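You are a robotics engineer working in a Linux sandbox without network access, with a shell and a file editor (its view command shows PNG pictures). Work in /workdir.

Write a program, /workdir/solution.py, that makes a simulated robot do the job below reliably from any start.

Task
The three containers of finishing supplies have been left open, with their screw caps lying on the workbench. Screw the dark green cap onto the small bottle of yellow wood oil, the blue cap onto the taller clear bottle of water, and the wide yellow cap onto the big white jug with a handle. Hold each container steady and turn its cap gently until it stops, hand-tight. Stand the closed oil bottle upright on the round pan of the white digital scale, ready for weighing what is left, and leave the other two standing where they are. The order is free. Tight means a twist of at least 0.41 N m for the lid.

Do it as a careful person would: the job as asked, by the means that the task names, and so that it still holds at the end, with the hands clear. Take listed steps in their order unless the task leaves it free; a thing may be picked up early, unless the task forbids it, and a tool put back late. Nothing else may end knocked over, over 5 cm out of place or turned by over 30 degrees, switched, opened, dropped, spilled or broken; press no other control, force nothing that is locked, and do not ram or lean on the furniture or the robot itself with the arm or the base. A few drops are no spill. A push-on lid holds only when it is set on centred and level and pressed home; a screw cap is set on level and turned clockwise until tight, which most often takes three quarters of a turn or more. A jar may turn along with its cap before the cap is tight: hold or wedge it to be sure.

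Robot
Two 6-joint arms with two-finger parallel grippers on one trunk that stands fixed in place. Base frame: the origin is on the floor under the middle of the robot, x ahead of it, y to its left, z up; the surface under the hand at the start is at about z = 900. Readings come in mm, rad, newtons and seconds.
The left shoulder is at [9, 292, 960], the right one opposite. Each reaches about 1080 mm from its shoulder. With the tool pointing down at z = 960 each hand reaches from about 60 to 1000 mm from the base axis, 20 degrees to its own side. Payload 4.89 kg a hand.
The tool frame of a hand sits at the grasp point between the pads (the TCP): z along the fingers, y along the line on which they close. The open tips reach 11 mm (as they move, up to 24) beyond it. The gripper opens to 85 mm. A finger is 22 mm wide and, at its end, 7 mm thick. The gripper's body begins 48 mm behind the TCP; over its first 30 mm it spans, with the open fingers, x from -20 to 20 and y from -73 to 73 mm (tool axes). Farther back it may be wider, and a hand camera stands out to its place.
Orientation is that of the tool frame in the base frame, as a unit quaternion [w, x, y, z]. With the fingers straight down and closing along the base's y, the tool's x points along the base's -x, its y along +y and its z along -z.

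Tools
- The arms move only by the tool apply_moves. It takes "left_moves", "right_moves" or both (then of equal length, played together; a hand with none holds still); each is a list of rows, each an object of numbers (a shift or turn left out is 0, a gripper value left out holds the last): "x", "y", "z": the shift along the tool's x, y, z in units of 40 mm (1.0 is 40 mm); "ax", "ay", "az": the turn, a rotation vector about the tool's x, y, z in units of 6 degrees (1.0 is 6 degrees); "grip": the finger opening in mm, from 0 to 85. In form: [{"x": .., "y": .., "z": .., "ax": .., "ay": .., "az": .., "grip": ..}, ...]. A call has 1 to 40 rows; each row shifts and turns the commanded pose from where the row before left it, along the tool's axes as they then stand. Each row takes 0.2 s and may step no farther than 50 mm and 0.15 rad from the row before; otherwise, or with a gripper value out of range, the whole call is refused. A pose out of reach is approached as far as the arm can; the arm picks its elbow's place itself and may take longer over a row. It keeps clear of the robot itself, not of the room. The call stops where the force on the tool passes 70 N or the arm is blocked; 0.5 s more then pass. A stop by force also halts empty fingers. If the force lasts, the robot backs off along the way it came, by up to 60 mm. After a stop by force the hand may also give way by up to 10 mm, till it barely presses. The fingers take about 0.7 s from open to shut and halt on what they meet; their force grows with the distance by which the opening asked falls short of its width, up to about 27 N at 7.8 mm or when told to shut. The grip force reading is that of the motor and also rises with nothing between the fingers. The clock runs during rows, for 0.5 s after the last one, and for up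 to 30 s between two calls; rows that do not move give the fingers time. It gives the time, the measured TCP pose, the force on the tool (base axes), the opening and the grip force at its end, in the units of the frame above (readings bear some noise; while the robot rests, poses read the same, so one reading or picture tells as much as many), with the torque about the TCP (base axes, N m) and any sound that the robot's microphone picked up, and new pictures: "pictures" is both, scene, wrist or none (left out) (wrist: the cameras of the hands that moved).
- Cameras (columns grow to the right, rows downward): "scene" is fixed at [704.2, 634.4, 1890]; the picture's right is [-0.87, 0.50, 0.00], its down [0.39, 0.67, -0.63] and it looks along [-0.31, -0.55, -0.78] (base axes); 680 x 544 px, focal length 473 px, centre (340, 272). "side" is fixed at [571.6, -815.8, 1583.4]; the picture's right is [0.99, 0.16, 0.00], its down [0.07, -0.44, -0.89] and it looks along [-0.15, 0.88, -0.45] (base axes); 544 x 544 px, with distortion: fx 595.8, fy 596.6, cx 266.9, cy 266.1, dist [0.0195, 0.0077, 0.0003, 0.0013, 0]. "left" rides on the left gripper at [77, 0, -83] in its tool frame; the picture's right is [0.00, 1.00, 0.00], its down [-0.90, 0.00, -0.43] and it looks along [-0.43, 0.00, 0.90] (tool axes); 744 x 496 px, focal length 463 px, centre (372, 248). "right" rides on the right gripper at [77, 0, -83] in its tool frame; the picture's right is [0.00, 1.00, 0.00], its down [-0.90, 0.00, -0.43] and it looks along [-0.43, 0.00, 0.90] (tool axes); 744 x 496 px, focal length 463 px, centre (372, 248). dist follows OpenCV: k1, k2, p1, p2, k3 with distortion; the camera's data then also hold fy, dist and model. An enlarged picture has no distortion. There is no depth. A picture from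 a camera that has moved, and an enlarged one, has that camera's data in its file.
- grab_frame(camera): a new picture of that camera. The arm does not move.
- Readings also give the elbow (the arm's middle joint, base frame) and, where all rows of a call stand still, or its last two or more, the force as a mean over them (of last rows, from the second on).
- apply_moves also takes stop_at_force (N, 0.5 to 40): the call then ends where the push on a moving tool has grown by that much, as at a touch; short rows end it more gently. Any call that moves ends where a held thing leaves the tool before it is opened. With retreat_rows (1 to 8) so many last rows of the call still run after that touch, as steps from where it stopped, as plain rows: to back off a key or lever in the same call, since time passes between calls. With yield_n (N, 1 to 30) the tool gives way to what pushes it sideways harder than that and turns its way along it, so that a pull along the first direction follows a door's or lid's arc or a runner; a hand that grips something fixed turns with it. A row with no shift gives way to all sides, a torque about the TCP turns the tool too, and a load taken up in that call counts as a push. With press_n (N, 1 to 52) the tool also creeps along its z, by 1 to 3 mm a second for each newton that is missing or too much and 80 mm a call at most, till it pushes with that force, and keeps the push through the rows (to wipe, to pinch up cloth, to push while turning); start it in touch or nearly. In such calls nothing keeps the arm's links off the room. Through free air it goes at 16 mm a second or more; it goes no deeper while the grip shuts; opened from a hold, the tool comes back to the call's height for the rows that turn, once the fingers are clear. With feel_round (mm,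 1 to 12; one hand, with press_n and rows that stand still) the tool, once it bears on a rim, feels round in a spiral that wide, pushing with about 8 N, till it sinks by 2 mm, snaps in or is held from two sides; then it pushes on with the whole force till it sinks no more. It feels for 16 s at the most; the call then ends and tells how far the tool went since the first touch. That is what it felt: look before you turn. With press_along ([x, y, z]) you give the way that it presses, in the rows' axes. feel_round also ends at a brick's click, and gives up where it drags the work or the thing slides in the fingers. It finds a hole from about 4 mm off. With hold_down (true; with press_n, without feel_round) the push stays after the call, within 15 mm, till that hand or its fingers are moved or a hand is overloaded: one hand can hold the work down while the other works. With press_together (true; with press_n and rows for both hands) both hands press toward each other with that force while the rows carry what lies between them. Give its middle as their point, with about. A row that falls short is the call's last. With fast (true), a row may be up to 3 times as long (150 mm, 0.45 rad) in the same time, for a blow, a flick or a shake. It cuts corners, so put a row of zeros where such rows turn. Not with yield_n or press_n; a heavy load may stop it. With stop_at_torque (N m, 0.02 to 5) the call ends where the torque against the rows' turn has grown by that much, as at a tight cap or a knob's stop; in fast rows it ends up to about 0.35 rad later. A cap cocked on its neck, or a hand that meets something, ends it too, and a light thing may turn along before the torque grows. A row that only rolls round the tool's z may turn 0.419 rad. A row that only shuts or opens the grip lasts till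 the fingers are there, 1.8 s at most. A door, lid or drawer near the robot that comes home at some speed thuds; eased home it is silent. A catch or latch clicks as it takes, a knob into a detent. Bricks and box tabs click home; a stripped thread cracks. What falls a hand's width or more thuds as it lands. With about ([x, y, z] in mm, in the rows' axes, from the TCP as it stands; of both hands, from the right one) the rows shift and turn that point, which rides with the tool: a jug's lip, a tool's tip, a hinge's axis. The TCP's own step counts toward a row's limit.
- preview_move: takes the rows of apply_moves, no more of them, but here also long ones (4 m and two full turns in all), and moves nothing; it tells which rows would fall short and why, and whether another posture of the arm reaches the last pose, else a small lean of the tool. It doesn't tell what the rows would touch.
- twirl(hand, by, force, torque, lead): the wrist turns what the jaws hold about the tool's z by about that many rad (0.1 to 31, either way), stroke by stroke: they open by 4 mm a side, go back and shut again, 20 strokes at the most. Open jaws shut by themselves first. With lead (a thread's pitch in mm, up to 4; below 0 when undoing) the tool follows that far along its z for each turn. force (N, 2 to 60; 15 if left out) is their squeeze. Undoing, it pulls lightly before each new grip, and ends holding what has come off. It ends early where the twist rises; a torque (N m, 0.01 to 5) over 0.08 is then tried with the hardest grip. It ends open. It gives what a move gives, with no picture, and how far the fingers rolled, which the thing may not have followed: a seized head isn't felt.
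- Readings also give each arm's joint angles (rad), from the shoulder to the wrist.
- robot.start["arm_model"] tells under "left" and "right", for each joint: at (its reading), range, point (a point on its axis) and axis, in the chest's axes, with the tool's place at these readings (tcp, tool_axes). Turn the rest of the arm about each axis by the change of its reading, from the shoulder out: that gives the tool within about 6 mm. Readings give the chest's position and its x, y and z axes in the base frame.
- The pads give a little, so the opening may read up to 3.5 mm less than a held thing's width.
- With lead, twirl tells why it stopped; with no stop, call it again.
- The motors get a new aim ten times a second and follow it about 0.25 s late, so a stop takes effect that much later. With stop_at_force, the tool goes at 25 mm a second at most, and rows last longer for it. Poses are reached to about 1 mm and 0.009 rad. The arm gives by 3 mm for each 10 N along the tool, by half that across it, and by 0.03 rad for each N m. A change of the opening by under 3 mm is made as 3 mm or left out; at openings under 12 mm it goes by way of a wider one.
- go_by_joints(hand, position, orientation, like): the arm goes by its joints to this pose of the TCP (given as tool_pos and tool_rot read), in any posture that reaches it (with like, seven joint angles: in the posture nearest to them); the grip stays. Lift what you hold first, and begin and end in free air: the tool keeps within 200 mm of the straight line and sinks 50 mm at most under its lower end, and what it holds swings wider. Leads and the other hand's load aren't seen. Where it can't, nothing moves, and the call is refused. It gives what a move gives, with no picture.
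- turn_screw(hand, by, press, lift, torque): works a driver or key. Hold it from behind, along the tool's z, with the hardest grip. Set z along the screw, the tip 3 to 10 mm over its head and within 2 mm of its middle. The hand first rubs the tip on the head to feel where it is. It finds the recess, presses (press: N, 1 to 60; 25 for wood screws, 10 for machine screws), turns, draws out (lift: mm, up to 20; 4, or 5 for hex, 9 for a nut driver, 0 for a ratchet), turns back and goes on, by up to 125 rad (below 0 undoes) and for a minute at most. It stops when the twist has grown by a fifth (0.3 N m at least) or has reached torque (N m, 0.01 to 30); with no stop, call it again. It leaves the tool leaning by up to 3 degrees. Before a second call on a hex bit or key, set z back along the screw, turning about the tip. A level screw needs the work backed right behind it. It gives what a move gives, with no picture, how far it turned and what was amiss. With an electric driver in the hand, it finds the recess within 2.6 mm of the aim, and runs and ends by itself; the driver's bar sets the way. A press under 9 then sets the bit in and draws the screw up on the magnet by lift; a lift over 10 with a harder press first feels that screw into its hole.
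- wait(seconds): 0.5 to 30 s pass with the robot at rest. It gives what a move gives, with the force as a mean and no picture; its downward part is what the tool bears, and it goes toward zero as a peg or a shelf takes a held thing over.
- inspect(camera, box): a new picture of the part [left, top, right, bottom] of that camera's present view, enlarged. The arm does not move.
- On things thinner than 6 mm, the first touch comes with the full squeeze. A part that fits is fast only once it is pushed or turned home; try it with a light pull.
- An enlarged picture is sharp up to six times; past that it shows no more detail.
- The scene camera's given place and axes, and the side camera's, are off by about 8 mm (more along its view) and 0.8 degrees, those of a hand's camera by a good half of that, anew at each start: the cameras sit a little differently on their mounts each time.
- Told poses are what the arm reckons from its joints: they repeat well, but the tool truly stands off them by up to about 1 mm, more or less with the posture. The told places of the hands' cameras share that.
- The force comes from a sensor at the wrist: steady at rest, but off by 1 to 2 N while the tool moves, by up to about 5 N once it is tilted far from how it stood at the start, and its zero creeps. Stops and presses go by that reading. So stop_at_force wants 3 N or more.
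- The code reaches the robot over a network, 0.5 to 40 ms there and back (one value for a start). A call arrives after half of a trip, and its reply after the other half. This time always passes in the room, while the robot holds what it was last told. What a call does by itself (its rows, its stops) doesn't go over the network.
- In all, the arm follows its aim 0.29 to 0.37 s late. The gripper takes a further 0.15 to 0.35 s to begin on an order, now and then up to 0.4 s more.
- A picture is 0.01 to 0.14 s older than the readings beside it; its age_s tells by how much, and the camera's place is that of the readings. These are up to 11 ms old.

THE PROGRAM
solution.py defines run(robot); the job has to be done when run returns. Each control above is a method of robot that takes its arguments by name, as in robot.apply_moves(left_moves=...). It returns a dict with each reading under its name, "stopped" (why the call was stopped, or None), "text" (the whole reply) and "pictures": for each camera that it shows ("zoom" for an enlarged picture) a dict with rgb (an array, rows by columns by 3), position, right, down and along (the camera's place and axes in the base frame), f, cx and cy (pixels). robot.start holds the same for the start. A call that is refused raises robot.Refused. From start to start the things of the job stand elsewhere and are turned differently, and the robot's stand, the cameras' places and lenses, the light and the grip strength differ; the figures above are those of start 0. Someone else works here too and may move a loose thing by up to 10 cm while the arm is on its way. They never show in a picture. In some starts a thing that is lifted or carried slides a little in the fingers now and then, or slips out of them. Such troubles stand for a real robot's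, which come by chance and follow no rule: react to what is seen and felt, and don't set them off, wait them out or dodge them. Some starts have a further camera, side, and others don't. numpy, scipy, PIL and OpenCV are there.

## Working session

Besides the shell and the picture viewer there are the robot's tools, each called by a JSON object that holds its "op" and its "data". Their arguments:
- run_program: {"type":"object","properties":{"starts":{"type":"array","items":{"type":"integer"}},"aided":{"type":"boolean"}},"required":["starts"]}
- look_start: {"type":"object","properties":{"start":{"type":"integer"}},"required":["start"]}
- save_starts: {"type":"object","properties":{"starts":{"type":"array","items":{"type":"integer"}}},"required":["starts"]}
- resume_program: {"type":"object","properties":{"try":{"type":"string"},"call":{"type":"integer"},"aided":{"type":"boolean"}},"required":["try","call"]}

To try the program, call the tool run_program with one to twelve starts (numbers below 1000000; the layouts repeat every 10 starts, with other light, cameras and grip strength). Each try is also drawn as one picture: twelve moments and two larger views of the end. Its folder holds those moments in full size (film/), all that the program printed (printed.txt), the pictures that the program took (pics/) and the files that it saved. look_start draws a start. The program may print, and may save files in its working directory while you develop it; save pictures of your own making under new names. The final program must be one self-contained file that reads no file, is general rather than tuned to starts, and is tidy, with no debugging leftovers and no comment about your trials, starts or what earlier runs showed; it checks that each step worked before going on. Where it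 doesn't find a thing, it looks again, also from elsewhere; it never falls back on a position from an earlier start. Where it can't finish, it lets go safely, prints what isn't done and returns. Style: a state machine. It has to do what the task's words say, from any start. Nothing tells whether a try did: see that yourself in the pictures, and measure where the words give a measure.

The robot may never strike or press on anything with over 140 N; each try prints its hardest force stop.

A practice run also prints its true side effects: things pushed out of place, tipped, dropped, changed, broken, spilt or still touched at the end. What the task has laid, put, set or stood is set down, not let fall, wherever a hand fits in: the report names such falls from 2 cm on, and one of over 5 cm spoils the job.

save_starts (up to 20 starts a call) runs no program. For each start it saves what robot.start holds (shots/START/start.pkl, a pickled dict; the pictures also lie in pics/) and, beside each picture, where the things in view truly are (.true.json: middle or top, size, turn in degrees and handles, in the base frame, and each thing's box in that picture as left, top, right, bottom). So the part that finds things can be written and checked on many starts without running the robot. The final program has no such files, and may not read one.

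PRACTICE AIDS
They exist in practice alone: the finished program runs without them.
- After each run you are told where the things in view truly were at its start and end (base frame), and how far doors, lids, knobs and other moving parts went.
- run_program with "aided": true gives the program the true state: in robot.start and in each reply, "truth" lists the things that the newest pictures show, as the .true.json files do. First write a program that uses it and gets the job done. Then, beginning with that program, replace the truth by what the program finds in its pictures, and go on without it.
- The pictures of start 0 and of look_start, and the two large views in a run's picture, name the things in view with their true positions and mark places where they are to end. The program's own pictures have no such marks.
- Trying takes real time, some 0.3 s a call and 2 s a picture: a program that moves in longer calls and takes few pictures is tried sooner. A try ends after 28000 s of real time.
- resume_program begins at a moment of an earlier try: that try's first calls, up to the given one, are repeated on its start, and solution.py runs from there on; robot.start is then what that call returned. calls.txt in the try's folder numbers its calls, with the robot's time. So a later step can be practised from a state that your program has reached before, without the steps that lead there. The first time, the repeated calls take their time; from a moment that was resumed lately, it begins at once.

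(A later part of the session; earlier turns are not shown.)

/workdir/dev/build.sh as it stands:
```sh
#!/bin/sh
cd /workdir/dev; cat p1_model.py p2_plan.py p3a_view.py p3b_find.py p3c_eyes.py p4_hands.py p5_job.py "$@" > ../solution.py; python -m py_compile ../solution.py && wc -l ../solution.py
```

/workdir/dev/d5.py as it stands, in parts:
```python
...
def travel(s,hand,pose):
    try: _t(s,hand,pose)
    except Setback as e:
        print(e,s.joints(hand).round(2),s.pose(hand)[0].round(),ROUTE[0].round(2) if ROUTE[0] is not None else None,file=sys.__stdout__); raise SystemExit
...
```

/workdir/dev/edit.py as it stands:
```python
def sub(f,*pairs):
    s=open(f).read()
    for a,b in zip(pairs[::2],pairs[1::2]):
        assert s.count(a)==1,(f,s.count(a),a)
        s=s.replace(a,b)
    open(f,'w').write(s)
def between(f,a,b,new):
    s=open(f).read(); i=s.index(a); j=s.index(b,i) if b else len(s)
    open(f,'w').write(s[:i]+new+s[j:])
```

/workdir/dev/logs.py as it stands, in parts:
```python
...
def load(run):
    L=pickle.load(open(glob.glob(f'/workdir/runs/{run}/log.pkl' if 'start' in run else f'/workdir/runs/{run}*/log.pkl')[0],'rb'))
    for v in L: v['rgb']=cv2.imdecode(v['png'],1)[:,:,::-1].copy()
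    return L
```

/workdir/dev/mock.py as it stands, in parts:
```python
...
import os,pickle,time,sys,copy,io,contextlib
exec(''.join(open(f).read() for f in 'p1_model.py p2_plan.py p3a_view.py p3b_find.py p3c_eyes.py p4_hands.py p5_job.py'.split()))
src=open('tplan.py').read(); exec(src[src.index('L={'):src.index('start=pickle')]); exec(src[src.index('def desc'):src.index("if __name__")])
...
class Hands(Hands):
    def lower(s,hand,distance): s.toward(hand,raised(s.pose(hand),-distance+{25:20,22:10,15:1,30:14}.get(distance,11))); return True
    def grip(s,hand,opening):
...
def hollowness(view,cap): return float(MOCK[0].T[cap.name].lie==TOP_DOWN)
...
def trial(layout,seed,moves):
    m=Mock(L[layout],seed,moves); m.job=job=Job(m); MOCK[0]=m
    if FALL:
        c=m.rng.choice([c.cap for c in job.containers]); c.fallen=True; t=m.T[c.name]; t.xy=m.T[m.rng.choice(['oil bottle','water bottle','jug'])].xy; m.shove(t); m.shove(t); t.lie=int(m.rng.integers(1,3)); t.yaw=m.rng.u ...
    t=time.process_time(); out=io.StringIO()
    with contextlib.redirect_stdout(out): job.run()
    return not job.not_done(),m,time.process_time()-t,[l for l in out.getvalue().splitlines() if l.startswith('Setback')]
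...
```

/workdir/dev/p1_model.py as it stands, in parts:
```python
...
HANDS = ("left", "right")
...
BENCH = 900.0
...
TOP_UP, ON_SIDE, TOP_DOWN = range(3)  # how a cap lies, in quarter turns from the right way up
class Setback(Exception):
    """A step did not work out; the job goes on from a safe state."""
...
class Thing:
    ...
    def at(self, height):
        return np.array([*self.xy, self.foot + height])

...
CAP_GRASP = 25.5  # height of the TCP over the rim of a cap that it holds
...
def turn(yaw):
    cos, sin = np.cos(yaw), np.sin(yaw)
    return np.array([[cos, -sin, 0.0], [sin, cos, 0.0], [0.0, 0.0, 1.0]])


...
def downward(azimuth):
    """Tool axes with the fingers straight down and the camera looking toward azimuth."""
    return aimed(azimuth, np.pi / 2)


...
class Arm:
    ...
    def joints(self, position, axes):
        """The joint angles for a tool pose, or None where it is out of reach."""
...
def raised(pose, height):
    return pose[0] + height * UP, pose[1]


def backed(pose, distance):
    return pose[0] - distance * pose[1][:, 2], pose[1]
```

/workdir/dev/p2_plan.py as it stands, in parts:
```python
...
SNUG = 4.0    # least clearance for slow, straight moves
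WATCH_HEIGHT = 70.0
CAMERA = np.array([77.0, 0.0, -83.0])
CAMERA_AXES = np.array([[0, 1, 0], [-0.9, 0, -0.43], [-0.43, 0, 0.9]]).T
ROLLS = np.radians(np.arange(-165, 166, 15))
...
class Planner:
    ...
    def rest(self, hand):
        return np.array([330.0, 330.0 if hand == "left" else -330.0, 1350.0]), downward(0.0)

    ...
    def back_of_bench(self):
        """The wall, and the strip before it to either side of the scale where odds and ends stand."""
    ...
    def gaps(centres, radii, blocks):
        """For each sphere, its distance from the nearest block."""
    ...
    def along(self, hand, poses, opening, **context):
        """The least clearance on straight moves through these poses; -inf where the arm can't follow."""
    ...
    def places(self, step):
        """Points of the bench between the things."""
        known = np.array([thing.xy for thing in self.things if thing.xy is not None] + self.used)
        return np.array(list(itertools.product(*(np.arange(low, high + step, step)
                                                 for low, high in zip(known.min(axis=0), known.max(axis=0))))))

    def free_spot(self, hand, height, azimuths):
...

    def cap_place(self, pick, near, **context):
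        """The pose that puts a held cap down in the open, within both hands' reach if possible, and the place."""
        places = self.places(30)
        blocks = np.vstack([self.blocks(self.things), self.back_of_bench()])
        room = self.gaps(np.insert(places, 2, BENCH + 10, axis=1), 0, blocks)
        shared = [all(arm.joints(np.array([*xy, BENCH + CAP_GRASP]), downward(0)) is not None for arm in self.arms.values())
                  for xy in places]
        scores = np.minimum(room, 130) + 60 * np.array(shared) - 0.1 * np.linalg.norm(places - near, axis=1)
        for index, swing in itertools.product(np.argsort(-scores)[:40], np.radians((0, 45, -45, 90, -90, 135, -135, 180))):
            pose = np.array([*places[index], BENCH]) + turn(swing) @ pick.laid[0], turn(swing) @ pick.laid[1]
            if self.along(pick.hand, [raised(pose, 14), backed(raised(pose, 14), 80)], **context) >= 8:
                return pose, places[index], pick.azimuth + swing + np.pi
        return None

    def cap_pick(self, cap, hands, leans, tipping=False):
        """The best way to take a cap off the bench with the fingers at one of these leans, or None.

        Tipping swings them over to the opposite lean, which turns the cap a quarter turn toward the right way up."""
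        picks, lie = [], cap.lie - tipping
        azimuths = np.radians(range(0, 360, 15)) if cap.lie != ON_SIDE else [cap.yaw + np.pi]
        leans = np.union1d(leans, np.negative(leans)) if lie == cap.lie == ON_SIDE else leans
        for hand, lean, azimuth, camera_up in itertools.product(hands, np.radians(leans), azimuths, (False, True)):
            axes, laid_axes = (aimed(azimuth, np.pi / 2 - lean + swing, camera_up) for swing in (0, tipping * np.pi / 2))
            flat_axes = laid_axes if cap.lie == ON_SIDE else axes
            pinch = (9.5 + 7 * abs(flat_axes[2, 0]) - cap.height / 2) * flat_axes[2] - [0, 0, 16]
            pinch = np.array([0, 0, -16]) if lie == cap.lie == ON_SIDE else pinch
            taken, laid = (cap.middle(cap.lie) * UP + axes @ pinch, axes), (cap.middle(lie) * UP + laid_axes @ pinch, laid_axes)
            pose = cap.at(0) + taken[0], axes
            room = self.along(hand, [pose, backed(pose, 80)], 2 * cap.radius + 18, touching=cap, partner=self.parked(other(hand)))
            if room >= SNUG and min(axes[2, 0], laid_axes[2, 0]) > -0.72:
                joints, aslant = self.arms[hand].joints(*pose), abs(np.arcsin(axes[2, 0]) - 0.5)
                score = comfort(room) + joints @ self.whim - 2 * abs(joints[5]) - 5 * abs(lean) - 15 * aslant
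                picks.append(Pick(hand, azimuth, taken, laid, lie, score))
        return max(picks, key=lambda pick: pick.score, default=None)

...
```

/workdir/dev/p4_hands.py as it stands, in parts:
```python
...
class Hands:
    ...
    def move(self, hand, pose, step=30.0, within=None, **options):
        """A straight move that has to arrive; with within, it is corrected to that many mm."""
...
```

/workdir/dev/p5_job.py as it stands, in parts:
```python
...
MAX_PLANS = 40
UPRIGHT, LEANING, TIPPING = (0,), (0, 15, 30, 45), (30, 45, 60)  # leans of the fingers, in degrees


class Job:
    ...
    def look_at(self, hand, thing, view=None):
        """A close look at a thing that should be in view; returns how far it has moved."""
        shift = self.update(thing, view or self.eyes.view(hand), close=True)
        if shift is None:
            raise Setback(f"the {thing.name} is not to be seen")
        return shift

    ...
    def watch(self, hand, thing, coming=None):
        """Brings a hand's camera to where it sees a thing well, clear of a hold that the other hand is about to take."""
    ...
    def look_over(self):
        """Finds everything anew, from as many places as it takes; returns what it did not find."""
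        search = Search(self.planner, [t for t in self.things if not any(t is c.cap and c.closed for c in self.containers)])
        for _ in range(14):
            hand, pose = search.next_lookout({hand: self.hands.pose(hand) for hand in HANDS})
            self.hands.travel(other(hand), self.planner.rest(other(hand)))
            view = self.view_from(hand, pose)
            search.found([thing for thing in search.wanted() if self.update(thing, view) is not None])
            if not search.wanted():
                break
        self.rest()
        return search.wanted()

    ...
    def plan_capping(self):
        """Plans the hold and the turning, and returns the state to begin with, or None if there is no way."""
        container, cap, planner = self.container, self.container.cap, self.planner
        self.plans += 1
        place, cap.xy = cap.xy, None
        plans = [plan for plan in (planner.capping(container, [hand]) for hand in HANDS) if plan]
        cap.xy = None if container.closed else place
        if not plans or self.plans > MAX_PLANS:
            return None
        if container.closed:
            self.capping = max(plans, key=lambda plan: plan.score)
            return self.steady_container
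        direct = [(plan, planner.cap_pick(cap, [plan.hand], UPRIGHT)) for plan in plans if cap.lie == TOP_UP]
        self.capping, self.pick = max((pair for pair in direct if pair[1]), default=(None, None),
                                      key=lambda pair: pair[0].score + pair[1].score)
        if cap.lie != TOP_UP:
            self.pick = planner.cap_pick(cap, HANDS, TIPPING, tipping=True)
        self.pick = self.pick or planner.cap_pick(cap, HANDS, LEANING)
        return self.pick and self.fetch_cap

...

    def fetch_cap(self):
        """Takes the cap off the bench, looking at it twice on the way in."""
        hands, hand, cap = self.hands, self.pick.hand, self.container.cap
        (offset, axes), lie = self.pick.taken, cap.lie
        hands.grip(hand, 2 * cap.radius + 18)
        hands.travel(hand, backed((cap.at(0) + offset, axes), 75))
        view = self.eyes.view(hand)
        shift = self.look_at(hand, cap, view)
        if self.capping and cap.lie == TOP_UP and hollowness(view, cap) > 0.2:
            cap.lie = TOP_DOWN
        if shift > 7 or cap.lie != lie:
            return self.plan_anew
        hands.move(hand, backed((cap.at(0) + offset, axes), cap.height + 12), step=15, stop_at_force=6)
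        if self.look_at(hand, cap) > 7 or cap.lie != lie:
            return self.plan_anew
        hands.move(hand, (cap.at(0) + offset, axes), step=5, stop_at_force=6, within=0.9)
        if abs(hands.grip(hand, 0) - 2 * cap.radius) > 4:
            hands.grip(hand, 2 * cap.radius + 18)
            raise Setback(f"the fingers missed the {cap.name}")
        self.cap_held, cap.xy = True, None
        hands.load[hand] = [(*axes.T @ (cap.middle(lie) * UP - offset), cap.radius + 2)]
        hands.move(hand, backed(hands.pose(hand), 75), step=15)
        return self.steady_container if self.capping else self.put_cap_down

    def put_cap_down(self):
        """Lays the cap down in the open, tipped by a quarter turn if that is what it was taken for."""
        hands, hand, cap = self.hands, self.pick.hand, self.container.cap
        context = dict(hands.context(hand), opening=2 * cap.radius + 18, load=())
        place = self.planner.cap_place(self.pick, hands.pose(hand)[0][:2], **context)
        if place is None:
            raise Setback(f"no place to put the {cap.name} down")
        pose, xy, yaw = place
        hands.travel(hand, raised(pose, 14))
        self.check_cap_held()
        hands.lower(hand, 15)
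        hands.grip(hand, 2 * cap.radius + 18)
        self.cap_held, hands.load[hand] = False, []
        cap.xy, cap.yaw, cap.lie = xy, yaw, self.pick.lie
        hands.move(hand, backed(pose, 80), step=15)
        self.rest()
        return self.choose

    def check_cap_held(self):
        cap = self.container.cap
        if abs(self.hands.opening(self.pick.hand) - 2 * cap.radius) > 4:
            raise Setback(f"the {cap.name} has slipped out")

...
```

```bash
cd /workdir/dev; python - <<'E'
from edit import *
between('p2_plan.py','    def cap_place(','    def cap_pick(','''    def cap_place(self, cap, pick, near, **context):
        """Where to put a held cap down in the open, so that its next step can be taken: the hand's pose and the cap."""
        places = self.places(30)
        blocks = np.vstack([self.blocks(self.things), self.back_of_bench()])
        room = self.gaps(np.insert(places, 2, BENCH + 10, axis=1), 0, blocks)
        shared = [all(arm.joints(np.array([*xy, BENCH + CAP_GRASP]), downward(0)) is not None for arm in self.arms.values())
                  for xy in places]
        scores = np.minimum(room, 130) + 60 * np.array(shared) - 0.1 * np.linalg.norm(places - near, axis=1)
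        scores += places @ self.whim[:2] / 20
        found = []
        for xy, swing in itertools.product(places[np.argsort(-scores)[:60]], np.radians((0, 45, -45, 90, -90, 135, -135, 180))):
            pose = np.array([*xy, BENCH]) + turn(swing) @ pick.laid[0], turn(swing) @ pick.laid[1]
            if self.along(pick.hand, [raised(pose, 14), backed(raised(pose, 14), 80)], **context) >= 8:
                laid = replace(cap, xy=xy, yaw=pick.azimuth + swing + np.pi, lie=pick.lie)
                found.append((pose, laid))
                if laid.lie == TOP_UP or self.cap_pick(laid, HANDS, TIPPING):
                    return found[-1]
        return found[0] if found else None

''')
sub('p2_plan.py','def cap_pick(self, cap, hands, leans, tipping=False):','def cap_pick(self, cap, hands, leans):',
'''        picks, lie = [], cap.lie - tipping
''','''        tipping = leans == TIPPING
        picks, lie = [], cap.lie - tipping
''',
'WATCH_HEIGHT = 70.0\n','WATCH_HEIGHT = 70.0\nUPRIGHT, LEANING, TIPPING = (0,), (0, 15, 30, 45), (30, 45, 60)  # leans of the fingers on a cap, in degrees\n',
'''        """Points of the bench between the things."""
        known = np.array([thing.xy for thing in self.things if thing.xy is not None] + self.used)
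        return np.array(list(itertools.product(*(np.arange(low, high + step, step)
                                                 for low, high in zip(known.min(axis=0), known.max(axis=0))))))
''','''        """Points of the bench between the places where the containers and caps have been found."""
        ends = zip(np.min(self.used, axis=0), np.max(self.used, axis=0))
        return np.array(list(itertools.product(*(np.arange(low, high + step, step) for low, high in ends))))
''')
sub('p5_job.py','UPRIGHT, LEANING, TIPPING = (0,), (0, 15, 30, 45), (30, 45, 60)  # leans of the fingers, in degrees\n','',
'TIPPING, tipping=True)','TIPPING)',
'for thing in self.things if thing.xy is not None]\n        for hand','for thing in self.things if thing is not self.scale and thing.xy is not None]\n        for hand')
between('p5_job.py','    def fetch_cap(self):','        if abs(hands.grip(hand, 0) - 2 * cap.radius) > 4:','''    def fetch_cap(self):
        """Takes the cap off the bench, having seen from above where it lies and which way up."""
        hands, hand, cap = self.hands, self.pick.hand, self.container.cap
        (offset, axes), lie = self.pick.taken, cap.lie

        def short_of_cap(distance):
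            return backed((cap.at(0) + offset, axes), distance)

        hands.grip(hand, 2 * cap.radius + 18)
        if self.capping:
            hands.travel(hand, short_of_cap(75))
        else:
            self.watch(hand, cap)
        view = self.eyes.view(hand)
        shift = self.look_at(hand, cap, view)
        if cap.lie != ON_SIDE:
            cap.lie = TOP_DOWN if hollowness(view, cap) > 0.2 else TOP_UP
        if shift > 7 or cap.lie != lie:
            return self.plan_anew
        if not self.capping:
            hands.travel(hand, short_of_cap(75))
        hands.move(hand, short_of_cap(cap.height + 12), step=15, stop_at_force=6)
        if self.capping and self.look_at(hand, cap) > 7:
            return self.plan_anew
        hands.move(hand, short_of_cap(0), step=5, stop_at_force=6, within=0.9)
''')
between('p5_job.py','        place = self.planner.cap_place(','        self.rest()','''        place = self.planner.cap_place(cap, self.pick, hands.pose(hand)[0][:2], **context)
        if place is None:
            raise Setback(f"no place to put the {cap.name} down")
        pose, laid = place
        hands.travel(hand, backed(raised(pose, 14), 80))
        hands.move(hand, raised(pose, 14), step=15)
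        self.check_cap_held()
        hands.lower(hand, 15)
        hands.grip(hand, 2 * cap.radius + 18)
        self.cap_held, hands.load[hand] = False, []
        cap.xy, cap.yaw, cap.lie = laid.xy, laid.yaw, laid.lie
        hands.move(hand, backed(raised(pose, 14), 80), step=15)
''')
sub('mock.py',"c=m.rng.choice([c.cap for c in job.containers])","c=job.containers[seed%3].cap")
E
export OMP_NUM_THREADS=1 OPENBLAS_NUM_THREADS=1; time FALL=1 python mock.py 0 0 20 v | cut -c1-420; ./build.sh dbg.py
```

```text
(0, 0, 0) ok cpu 26 calls 416 rows 1885 pics 90 least 2  
       moved dark green cap to [ 448. -291.] 0 | moved dark green cap to [ 412. -384.] 0 | moved: fell, lie 2 | cap put at [299. -54.] lie 1 | cap put at [ 299. -354.] lie 0 | oil:r60 left az-140 dip20 h58 up grip s30 | carry left az180 dip36 h72 up grip s31 | wat:r60 left az-150 dip28 h85 dn grip s26 | jug:r120 left az-50 dip28 h184 dn grip s27
(1, 1, 0) ok cpu 28 calls 511 rows 2378 pics 119 least 2  
       moved blue cap to [405. 136.] 0 | moved blue cap to [443. 188.] 0 | moved: fell, lie 2 | oil:r60 left az-140 dip20 h58 up grip s31 | carry left az-140 dip36 h72 up grip s30 | cap put at [410. 270.] lie 1 | cap put at [470. 300.] lie 0 | wat:r60 left az-120 dip20 h105 dn grip s26 | jug:l120 right az70 dip36 h185 dn grip s29
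(2, 2, 0) ok cpu 37 calls 664 rows 3038 pics 150 least 3  
       moved yellow cap to [ 598. -301.] 0 | moved yellow cap to [ 562. -338.] 0 | moved: fell, lie 1 | oil:l60 right az-20 dip36 h72 dn grip s25 | carry left az-150 dip36 h72 up grip s31 | wat:r60 left az-120 dip28 h105 dn grip s27 | cap put at [ 500. -257.] lie 1 | cap put at [ 470. -287.] lie 2 | cap put at [ 530. -227.] lie 1 | cap put at [ 500. -257.] lie 0 | jug:r120 left az-90 dip36 h185 dn grip s27
(3, 3, 0) ok cpu 27 calls 501 rows 2350 pics 104 least 2  
       moved dark green cap to [ 500. -311.] 0 | moved: fell, lie 1 | cap put at [ 549. -164.] lie 1 | cap put at [ 609. -194.] lie 2 | cap put at [ 639. -164.] lie 1 | cap put at [ 639. -194.] lie 0 | oil:l60 right az100 dip36 h72 dn grip s26 | carry left az100 dip36 h58 up grip s28 | wat:l60 right az160 dip28 h85 dn grip s26 | jug:r120 left az-30 dip20 h183 dn grip s27
(4, 4, 0) ok cpu 28 calls 495 rows 2244 pics 117 least 2  
       moved blue cap to [ 382. -360.] 0 | moved blue cap to [ 379. -316.] 0 | moved: fell, lie 2 | oil:r60 left az-150 dip20 h58 up grip s31 | carry left az170 dip36 h72 up grip s31 | cap put at [350.  -7.] lie 1 | cap put at [380.  53.] lie 0 | wat:l60 right az140 dip28 h85 dn grip s27 | jug:r120 left az-110 dip45 h243 dn press s24
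(5, 5, 0) ok cpu 35 calls 667 rows 3024 pics 149 least 6  
       moved yellow cap to [ 550. -247.] 0 | moved yellow cap to [ 603. -225.] 0 | moved: fell, lie 2 | oil:l60 right az-10 dip36 h72 dn grip s24 | carry left az130 dip36 h72 up grip s29 | wat:r60 left az-130 dip28 h85 dn grip s27 | cap put at [ 640. -164.] lie 1 | cap put at [ 640. -164.] lie 0 | cap put at [ 640. -134.] lie 0 | cap put at [ 640. -104.] lie 0 | jug:r90 left az-40 dip35 h240 dn press s22
(6, 6, 0) ok cpu 26 calls 438 rows 2043 pics 97 least 2  
       moved dark green cap to [689. -57.] 0 | moved dark green cap to [635.   3.] 0 | moved: fell, lie 2 | cap put at [490. -18.] lie 1 | cap put at [490. -18.] lie 0 | oil:r60 left az-140 dip20 h58 up grip s31 | carry left az-150 dip36 h72 up grip s31 | wat:r60 left az-130 dip28 h85 dn grip s26 | jug:r120 left az-30 dip20 h183 dn grip s27
(7, 7, 0) ok cpu 35 calls 572 rows 2617 pics 133 least 2  
       moved blue cap to [ 574. -418.] 0 | moved blue cap to [ 616. -413.] 0 | moved: fell, lie 2 | oil:l60 right az120 dip36 h72 dn grip s27 | carry left az80 dip36 h72 up grip s28 | cap put at [630.   7.] lie 2 | cap put at [630.  37.] lie 1 | cap put at [630.  37.] lie 0 | wat:r60 left az-140 dip28 h85 dn grip s26 | jug:r120 left az-120 dip36 h185 dn grip s28
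(8, 8, 0) FAIL cpu 62 calls 1063 rows 4528 pics 280 least 11  {'choose: not found: scale': 16}
       moved yellow cap to [ 673. -208.] 0 | moved yellow cap to [ 716. -286.] 0 | moved: fell, lie 1 | oil:l60 right az80 dip36 h72 dn grip s25 | carry left az-70 dip36 h72 up grip s24 | wat:r60 left az-130 dip28 h105 dn grip s27
(9, 9, 0) ok cpu 25 calls 432 rows 2024 pics 93 least 2  
       moved dark green cap to [ 490. -129.] 0 | moved dark green cap to [ 531. -123.] 0 | moved: fell, lie 2 | cap put at [640. -27.] lie 1 | cap put at [640. -27.] lie 0 | oil:l60 right az-30 dip36 h72 dn grip s23 | carry left az-120 dip36 h72 up grip s30 | wat:r60 left az-150 dip28 h85 dn grip s27 | jug:r120 left az-100 dip45 h243 dn press s25
(0, 10, 0) ok cpu 25 calls 495 rows 2217 pics 114 least 2  
       moved blue cap to [ 465. -294.] 0 | moved blue cap to [ 401. -348.] 0 | moved: fell, lie 2 | oil:r60 left az-140 dip20 h58 up grip s30 | carry left az180 dip36 h72 up grip s31 | cap put at [300.  72.] lie 1 | cap put at [360. 102.] lie 0 | wat:r60 left az-150 dip28 h85 dn grip s26 | jug:r120 left az-50 dip28 h184 dn grip s27
(1, 11, 0) ok cpu 30 calls 582 rows 2700 pics 134 least 2  
       moved yellow cap to [282. 165.] 0 | moved yellow cap to [280.  94.] 0 | moved: fell, lie 1 | oil:r60 left az-140 dip20 h58 up grip s31 | carry left az-140 dip36 h72 up grip s30 | wat:r60 left az-120 dip20 h105 dn grip s26 | cap put at [310. 157.] lie 2 | cap put at [310.  97.] lie 1 | cap put at [280.  37.] lie 0 | jug:l120 right az70 dip36 h185 dn grip s29
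(2, 12, 0) ok cpu 29 calls 465 rows 2223 pics 98 least 2  
       moved dark green cap to [733.  90.] 0 | moved dark green cap to [682. 105.] 0 | moved: fell, lie 1 | cap put at [500.  73.] lie 2 | cap put at [500.  13.] lie 1 | cap put at [500. -47.] lie 0 | oil:l60 right az-20 dip36 h72 dn grip s25 | carry left az-150 dip36 h72 up grip s31 | wat:r60 left az-120 dip28 h105 dn grip s27 | jug:r120 left az-90 dip36 h185 dn grip s27
(3, 13, 0) ok cpu 24 calls 499 rows 2225 pics 118 least 2  
       moved blue cap to [ 478. -314.] 0 | moved blue cap to [ 392. -324.] 0 | moved: fell, lie 2 | oil:l60 right az100 dip36 h72 dn grip s26 | carry left az100 dip36 h58 up grip s28 | cap put at [ 572. -194.] lie 1 | cap put at [ 632. -164.] lie 0 | wat:l60 right az160 dip28 h85 dn grip s26 | jug:r120 left az-30 dip20 h183 dn grip s27
(4, 14, 0) ok cpu 22 calls 509 rows 2365 pics 119 least 2  
       moved yellow cap to [356. 167.] 0 | moved yellow cap to [322. 226.] 0 | moved: fell, lie 2 | oil:r60 left az-150 dip20 h58 up grip s31 | carry left az170 dip36 h72 up grip s31 | wat:l60 right az140 dip28 h85 dn grip s27 | cap put at [382. 204.] lie 1 | cap put at [442. 234.] lie 0 | jug:r120 left az-110 dip45 h243 dn press s24
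(5, 15, 0) ok cpu 21 calls 448 rows 2059 pics 97 least 2  
       moved dark green cap to [ 559. -253.] 0 | moved dark green cap to [ 633. -235.] 0 | moved: fell, lie 2 | cap put at [ 610. -164.] lie 1 | cap put at [ 640. -164.] lie 0 | oil:l60 right az-10 dip36 h72 dn grip s24 | carry left az130 dip36 h72 up grip s29 | wat:r60 left az-130 dip28 h85 dn grip s27 | jug:r90 left az-40 dip35 h240 dn press s22
(6, 16, 0) ok cpu 24 calls 515 rows 2493 pics 119 least 2  
       moved blue cap to [648. -24.] 0 | moved blue cap to [613.  66.] 0 | moved: fell, lie 2 | oil:r60 left az-140 dip20 h58 up grip s31 | carry left az-150 dip36 h72 up grip s31 | cap put at [639.  72.] lie 1 | cap put at [639.  72.] lie 0 | wat:r60 left az-130 dip28 h85 dn grip s26 | jug:r120 left az-30 dip20 h183 dn grip s27
(7, 17, 0) FAIL cpu 52 calls 1041 rows 4244 pics 276 least 9  {'choose: not found: scale': 16}
       moved yellow cap to [ 583. -416.] 0 | moved yellow cap to [ 639. -404.] 0 | moved: fell, lie 2 | oil:l60 right az120 dip36 h72 dn grip s27 | carry left az80 dip36 h72 up grip s28 | wat:r60 left az-140 dip28 h85 dn grip s26
(8, 18, 0) ok cpu 45 calls 510 rows 2342 pics 104 least 2  
       moved dark green cap to [ 497. -285.] 0 | moved dark green cap to [ 460. -312.] 0 | moved: fell, lie 1 | cap put at [ 410. -312.] lie 1 | cap put at [440. -72.] lie 2 | cap put at [440. -72.] lie 1 | cap put at [440. -72.] lie 0 | oil:r60 left az40 dip36 h72 dn grip s25 | carry left az-70 dip36 h72 up grip s24 | wat:r60 left az-130 dip28 h105 dn grip s27 | jug:r120 left az-110 dip36 h185 dn grip s28
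(9, 19, 0) ok cpu 22 calls 499 rows 2264 pics 117 least 2  
       moved blue cap to [415.  30.] 0 | moved blue cap to [367.  -4.] 0 | moved: fell, lie 1 | oil:r60 left az-100 dip36 h72 dn grip s28 | carry left az-120 dip36 h72 up grip s30 | cap put at [367. 123.] lie 1 | cap put at [427. 153.] lie 0 | wat:r60 left az-150 dip28 h85 dn grip s27 | jug:r120 left az-100 dip45 h243 dn press s25
18 of 20
1631 ../solution.py
real	5m24.991s
user	9m59.072s
sys	0m26.430s
```

```bash
cd /workdir/dev; wc -l p*.py dbg.py; cat build.sh; cat p1_model.py
```

```text
  257 p1_model.py
  422 p2_plan.py
   19 p3_truth.py
  108 p3a_view.py
  156 p3b_find.py
   65 p3c_eyes.py
  105 p4_hands.py
  467 p5_job.py
   51 dbg.py
 1650 total
#!/bin/sh
cd /workdir/dev; cat p1_model.py p2_plan.py p3a_view.py p3b_find.py p3c_eyes.py p4_hands.py p5_job.py "$@" > ../solution.py; python -m py_compile ../solution.py && wc -l ../solution.py
"""Screw the caps onto the oil bottle, the water bottle and the jug, then stand the oil on the scale.

One hand holds a container while the other sets its cap on and turns it to its stop.
Things are found in the hand cameras' pictures, and every move is checked against a model
of both arms and of what stands on the bench. Lengths are in mm, in the base frame.
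"""
import functools
import heapq
import itertools
from dataclasses import dataclass, replace

import cv2
import numpy as np
from scipy.optimize import least_squares
from scipy.spatial.distance import cdist
from scipy.spatial.transform import Rotation

HANDS = ("left", "right")
UP = np.array([0.0, 0.0, 1.0])
BENCH = 900.0
OPEN = 85.0
TOP_UP, ON_SIDE, TOP_DOWN = range(3)  # how a cap lies, in quarter turns from the right way up


class Setback(Exception):
    """A step did not work out; the job goes on from a safe state."""


# ---------------------------------------------------------------- the things of the job

@dataclass
class Mark:
    """A level circle by which a thing is seen: a thin ring, or the top of a solid with a wall of that depth."""
    colour: str
    radius: float
    height: float
    wall: float = None


@dataclass(eq=False)
class Thing:
    """Something on the bench. Each block is (offset along it, half length, half width, rounding, top)."""
    name: str
    radius: float
    height: float
    blocks: tuple
    top: Mark
    xy: np.ndarray = None
    foot: float = BENCH
    yaw: float = 0.0

    def mark(self):
        return self.top

    def shape(self):
        return self.blocks

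    def at(self, height):
        return np.array([*self.xy, self.foot + height])

    def spot(self, along, across, height):
        return self.at(height) + turn(self.yaw) @ [along, across, 0.0]


@dataclass(eq=False)
class Cap(Thing):
    depth: float = 0.0       # how far it sinks over the neck before the thread takes
    stop_twist: float = 0.0  # a twist (N m) that only the thread's end stop gives
    fallen: bool = False     # whether it has ever slipped out, and so may lie any way up
    lie: int = TOP_UP        # on its side, its top faces toward yaw

    def shape(self):
        return ((0, self.height / 2, self.radius, 0, 2 * self.radius),) if self.lie == ON_SIDE else self.blocks

    def middle(self, lie):
        """The height of its middle over the bench when it lies this way."""
        return self.radius if lie == ON_SIDE else self.height / 2


@dataclass(eq=False)
class Container(Thing):
    cap: Cap = None
    handle: float = 0.0      # from the neck to the upright bar of a handle
    grip_heights: tuple = ()
    twist: float = 0.0       # what its cap has been tightened to (N m)
    closed: bool = False

    def mark(self):
        return replace(self.cap.top, height=self.height + (3.3 if self.twist else 6.2)) if self.closed else self.top


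def round_blocks(*steps):
    return tuple((0.0, 0.0, 0.0, radius, top) for radius, top in steps)


def make_things():
    """The oil bottle, the water bottle, the jug and the scale, not yet located."""
    green = Cap("dark green cap", 17, 16, round_blocks((17, 16)), Mark("green", 17, 16, 16), depth=9.5, stop_twist=0.58)
    blue = Cap("blue cap", 17, 16, round_blocks((17, 16)), Mark("blue", 17, 16, 16), depth=9.5, stop_twist=0.58)
    yellow = Cap("yellow cap", 24, 22, round_blocks((24, 22)), Mark("yellow", 23.2, 21, 21), depth=15.5, stop_twist=0.92)
    oil = Container("oil bottle", 30, 148, round_blocks((30, 104), (25, 116), (17, 152)),
                    Mark("green ring", 15.2, 131), cap=green, grip_heights=(58, 72))
    water = Container("water bottle", 37, 188, round_blocks((37, 138), (31, 149), (24, 160), (17, 192)),
                      Mark("blue ring", 15.2, 171), cap=blue, grip_heights=(85, 105))
    jug = Container("jug", 12, 268, ((-28, 42, 44, 15, 210), (-14, 38, 30, 15, 226), (0, 0, 0, 38, 246),
                                     (0, 0, 0, 24, 272), (50, 20, 44, 15, 142), (48, 21, 0, 12, 232)),
                    Mark("dark", 21, 255, 12), cap=yellow, handle=69, grip_heights=(180,))
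    scale = Thing("scale", 73, 37, round_blocks((165, 38)), Mark("white", 73, 37, 0))
    return oil, water, jug, scale


CAP_GRASP = 25.5  # height of the TCP over the rim of a cap that it holds


# ---------------------------------------------------------------- poses and the arms' model

def turn(yaw):
    cos, sin = np.cos(yaw), np.sin(yaw)
    return np.array([[cos, -sin, 0.0], [sin, cos, 0.0], [0.0, 0.0, 1.0]])


def wrapped(angle):
    return (angle + np.pi) % (2 * np.pi) - np.pi


def aimed(azimuth, dip, camera_up=False):
    """Tool axes with the fingers pointing toward azimuth, dipped below the level, closing level."""
    z = turn(azimuth) @ [np.cos(dip), 0.0, -np.sin(dip)]
    y = turn(azimuth) @ [0.0, -1.0 if camera_up else 1.0, 0.0]
    return np.column_stack([np.cross(y, z), y, z])


def downward(azimuth):
    """Tool axes with the fingers straight down and the camera looking toward azimuth."""
    return aimed(azimuth, np.pi / 2)


def other(hand):
    return HANDS[1 - HANDS.index(hand)]


@functools.lru_cache(maxsize=None)
def hand_spheres(opening):
    """The gripper as rows of x, y, z, radius in the tool frame; the first PADS of them are its pads."""
    tip = np.interp(opening, [0, 34, 48, 60, 74, 85], [24, 23, 21.5, 19, 15, 11])
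    half = opening / 2
    rows = [(x, side * (half + 6.5), tip - back, 7)
            for side in (-1, 1) for x in (-4.5, 4.5) for back in (6, 15, 25, 35)]
    for side, t in itertools.product((-1, 1), np.linspace(0, 1, 4)):
        outer = (1 - t) * np.array([half + 22, tip - 52]) + t * np.array([53 + 0.12 * opening, -63 - 0.3 * opening])
        inner = (1 - t) * np.array([half + 7, tip - 45]) + t * np.array([13, -80])
        rows += [(0, side * outer[0], outer[1], 14)] + [(x, side * inner[0], inner[1], 9) for x in (-11, 11)]
    rows += [(x, y, -60, 12) for x in (-8, 8) for y in (-15, 0, 15)]
    rows += [(0, -18, -84, 26), (0, 18, -84, 26), (0, 0, -118, 39), (0, 0, -145, 40)]
    rows += [(82, 0, -100, 22), (55, 0, -115, 10)]
    rows += [(-42, y, z, 15) for y in (-7, 7) for z in (-94, -114)]
    return np.array(rows, float)


PADS = 16
HAND = len(hand_spheres(OPEN))


class Arm:
    """Kinematics of one arm, elbow up and wrist unflipped; the left is the mirror image of the right."""
    UPPER, FORE, SIDEWAYS, WRIST, TOOL = 425.0, 392.0, 134.0, 100.0, 242.0
    # Swinging outward any farther would bring the shoulder to the bench's edge.
    LOW = np.array([-0.36, -0.75, 0.30, -1.05, 0.33, -2.95])
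    HIGH = np.array([1.60, 1.45, 2.70, 4.60, 2.80, 2.95])
    LEVERS = np.array([900.0, 900.0, 600.0, 350.0, 300.0, 110.0])

    def __init__(self, hand, start):
        self.mirror = np.array([1.0, -1.0 if hand == "left" else 1.0, 1.0])
        self.base = (np.array(start["chest position"]) + start["arm_model"][hand]["point"][0]) * self.mirror

    def links(self, joints):
        """For rows of joint angles: the TCPs, the tool axes and the links as (from, to, radius, count)."""
        swing, lift, elbow, pitch, bend, roll = np.atleast_2d(joints).T[:, :, None]
        ahead = np.cos(swing) * [1, 0, 0] + np.sin(swing) * [0, 1, 0]
        inward = np.cross(UP, ahead)
        upper = np.sin(lift) * ahead + np.cos(lift) * UP
        fore = np.sin(lift + elbow) * ahead + np.cos(lift + elbow) * UP
        link = np.cos(lift + elbow - pitch) * ahead - np.sin(lift + elbow - pitch) * UP
        z = np.cos(bend) * inward + np.sin(bend) * np.cross(inward, link)
        x = -np.cos(roll) * link - np.sin(roll) * np.cross(z, link)
        knee = self.base + self.UPPER * upper
        wrist1 = knee + self.FORE * fore
        wrist2 = wrist1 + self.SIDEWAYS * inward
        wrist3 = wrist2 + self.WRIST * link
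        links = [(wrist3 - 25 * z, wrist3 + 70 * z, 42, 4),
                 (wrist2 - 22 * link, wrist2 + 55 * link, 44, 3),
                 (wrist1, wrist1 + 90 * inward, 45, 4),
                 (knee + 7 * inward + 45 * fore, wrist1 + 7 * inward - 40 * fore, 44, 8),
                 (knee, knee + 160 * inward, 62, 4),
                 (self.base + 138 * inward + 110 * upper, knee + 138 * inward - 50 * upper, 54, 6)]
        axes = np.stack([x, np.cross(z, x), z], axis=2) * np.outer(self.mirror, self.mirror)
        return (wrist3 + self.TOOL * z) * self.mirror, axes, links

    def outreach(self, joints):
        """For rows of joint angles, how far the wrist is out from the shoulder's upright axis."""
        _, lift, elbow, pitch, _, _ = np.atleast_2d(joints).T
        return self.UPPER * np.sin(lift) + self.FORE * np.sin(lift + elbow) + self.WRIST * np.cos(lift + elbow - pitch)

    def spheres(self, joints, opening, load=()):
        """Centres (one set for each row of joints) and radii: the hand, 11 of the wrist, 18 of the arm, the load."""
        tcp, axes, links = self.links(joints)
        carried = np.vstack([hand_spheres(opening), *load])
        placed = tcp[:, None] + carried[:, :3] @ axes.transpose(0, 2, 1)
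        along = [np.linspace(a, b, count, axis=1) * self.mirror for a, b, _, count in links]
        radii = [np.full(count, radius) for _, _, radius, count in links]
        return (np.concatenate([placed[:, :HAND], *along, placed[:, HAND:]], axis=1),
                np.concatenate([carried[:HAND, 3], *radii, carried[HAND:, 3]]))

    def joints(self, position, axes):
        """The joint angles for a tool pose, or None where it is out of reach."""
        x, z = axes[:, 0] * self.mirror, axes[:, 2] * self.mirror
        wrist3 = position * self.mirror - self.TOOL * z - self.base
        distance = np.hypot(*wrist3[:2])
        if distance < 1.5 * self.SIDEWAYS:
            return None
        swing = np.arctan2(wrist3[1], wrist3[0]) - np.arcsin(self.SIDEWAYS / distance)
        ahead = np.array([np.cos(swing), np.sin(swing), 0.0])
        bend = np.arccos(np.clip(z[1] * ahead[0] - z[0] * ahead[1], -1, 1))
        slope = np.arctan2(-z @ ahead, -z[2])
        link = np.cos(slope) * ahead - np.sin(slope) * UP
        wrist1 = wrist3 - self.WRIST * link
        out, up = wrist1 @ ahead, wrist1[2]
        cosine = (out ** 2 + up ** 2 - self.UPPER ** 2 - self.FORE ** 2) / (2 * self.UPPER * self.FORE)
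        elbow = np.arccos(np.clip(cosine, -1, 1))
        lift = np.arctan2(out, up) - np.arctan2(self.FORE * np.sin(elbow), self.UPPER + self.FORE * np.cos(elbow))
        inward = np.array([-ahead[1], ahead[0], 0.0])
        across = np.cos(bend) * (-np.sin(slope) * ahead - np.cos(slope) * UP) - np.sin(bend) * inward
        roll = np.arctan2(-x @ across, -x @ link)
        joints = np.array([swing, lift, elbow, lift + elbow - slope, bend, roll])
        return joints if np.all((joints >= self.LOW) & (joints <= self.HIGH)) else None


def poses_between(start, end, count):
    """count poses on the straight way from one pose to another, both included."""
    twist = Rotation.from_matrix(start[1].T @ end[1]).as_rotvec()
    return [(start[0] + t * (end[0] - start[0]), start[1] @ Rotation.from_rotvec(t * twist).as_matrix())
            for t in np.linspace(0, 1, count)]


def separation(start, end):
    """Distance and angle between two poses."""
    return np.linalg.norm(end[0] - start[0]), Rotation.from_matrix(start[1].T @ end[1]).magnitude()


def raised(pose, height):
    return pose[0] + height * UP, pose[1]


def backed(pose, distance):
    return pose[0] - distance * pose[1][:, 2], pose[1]
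```

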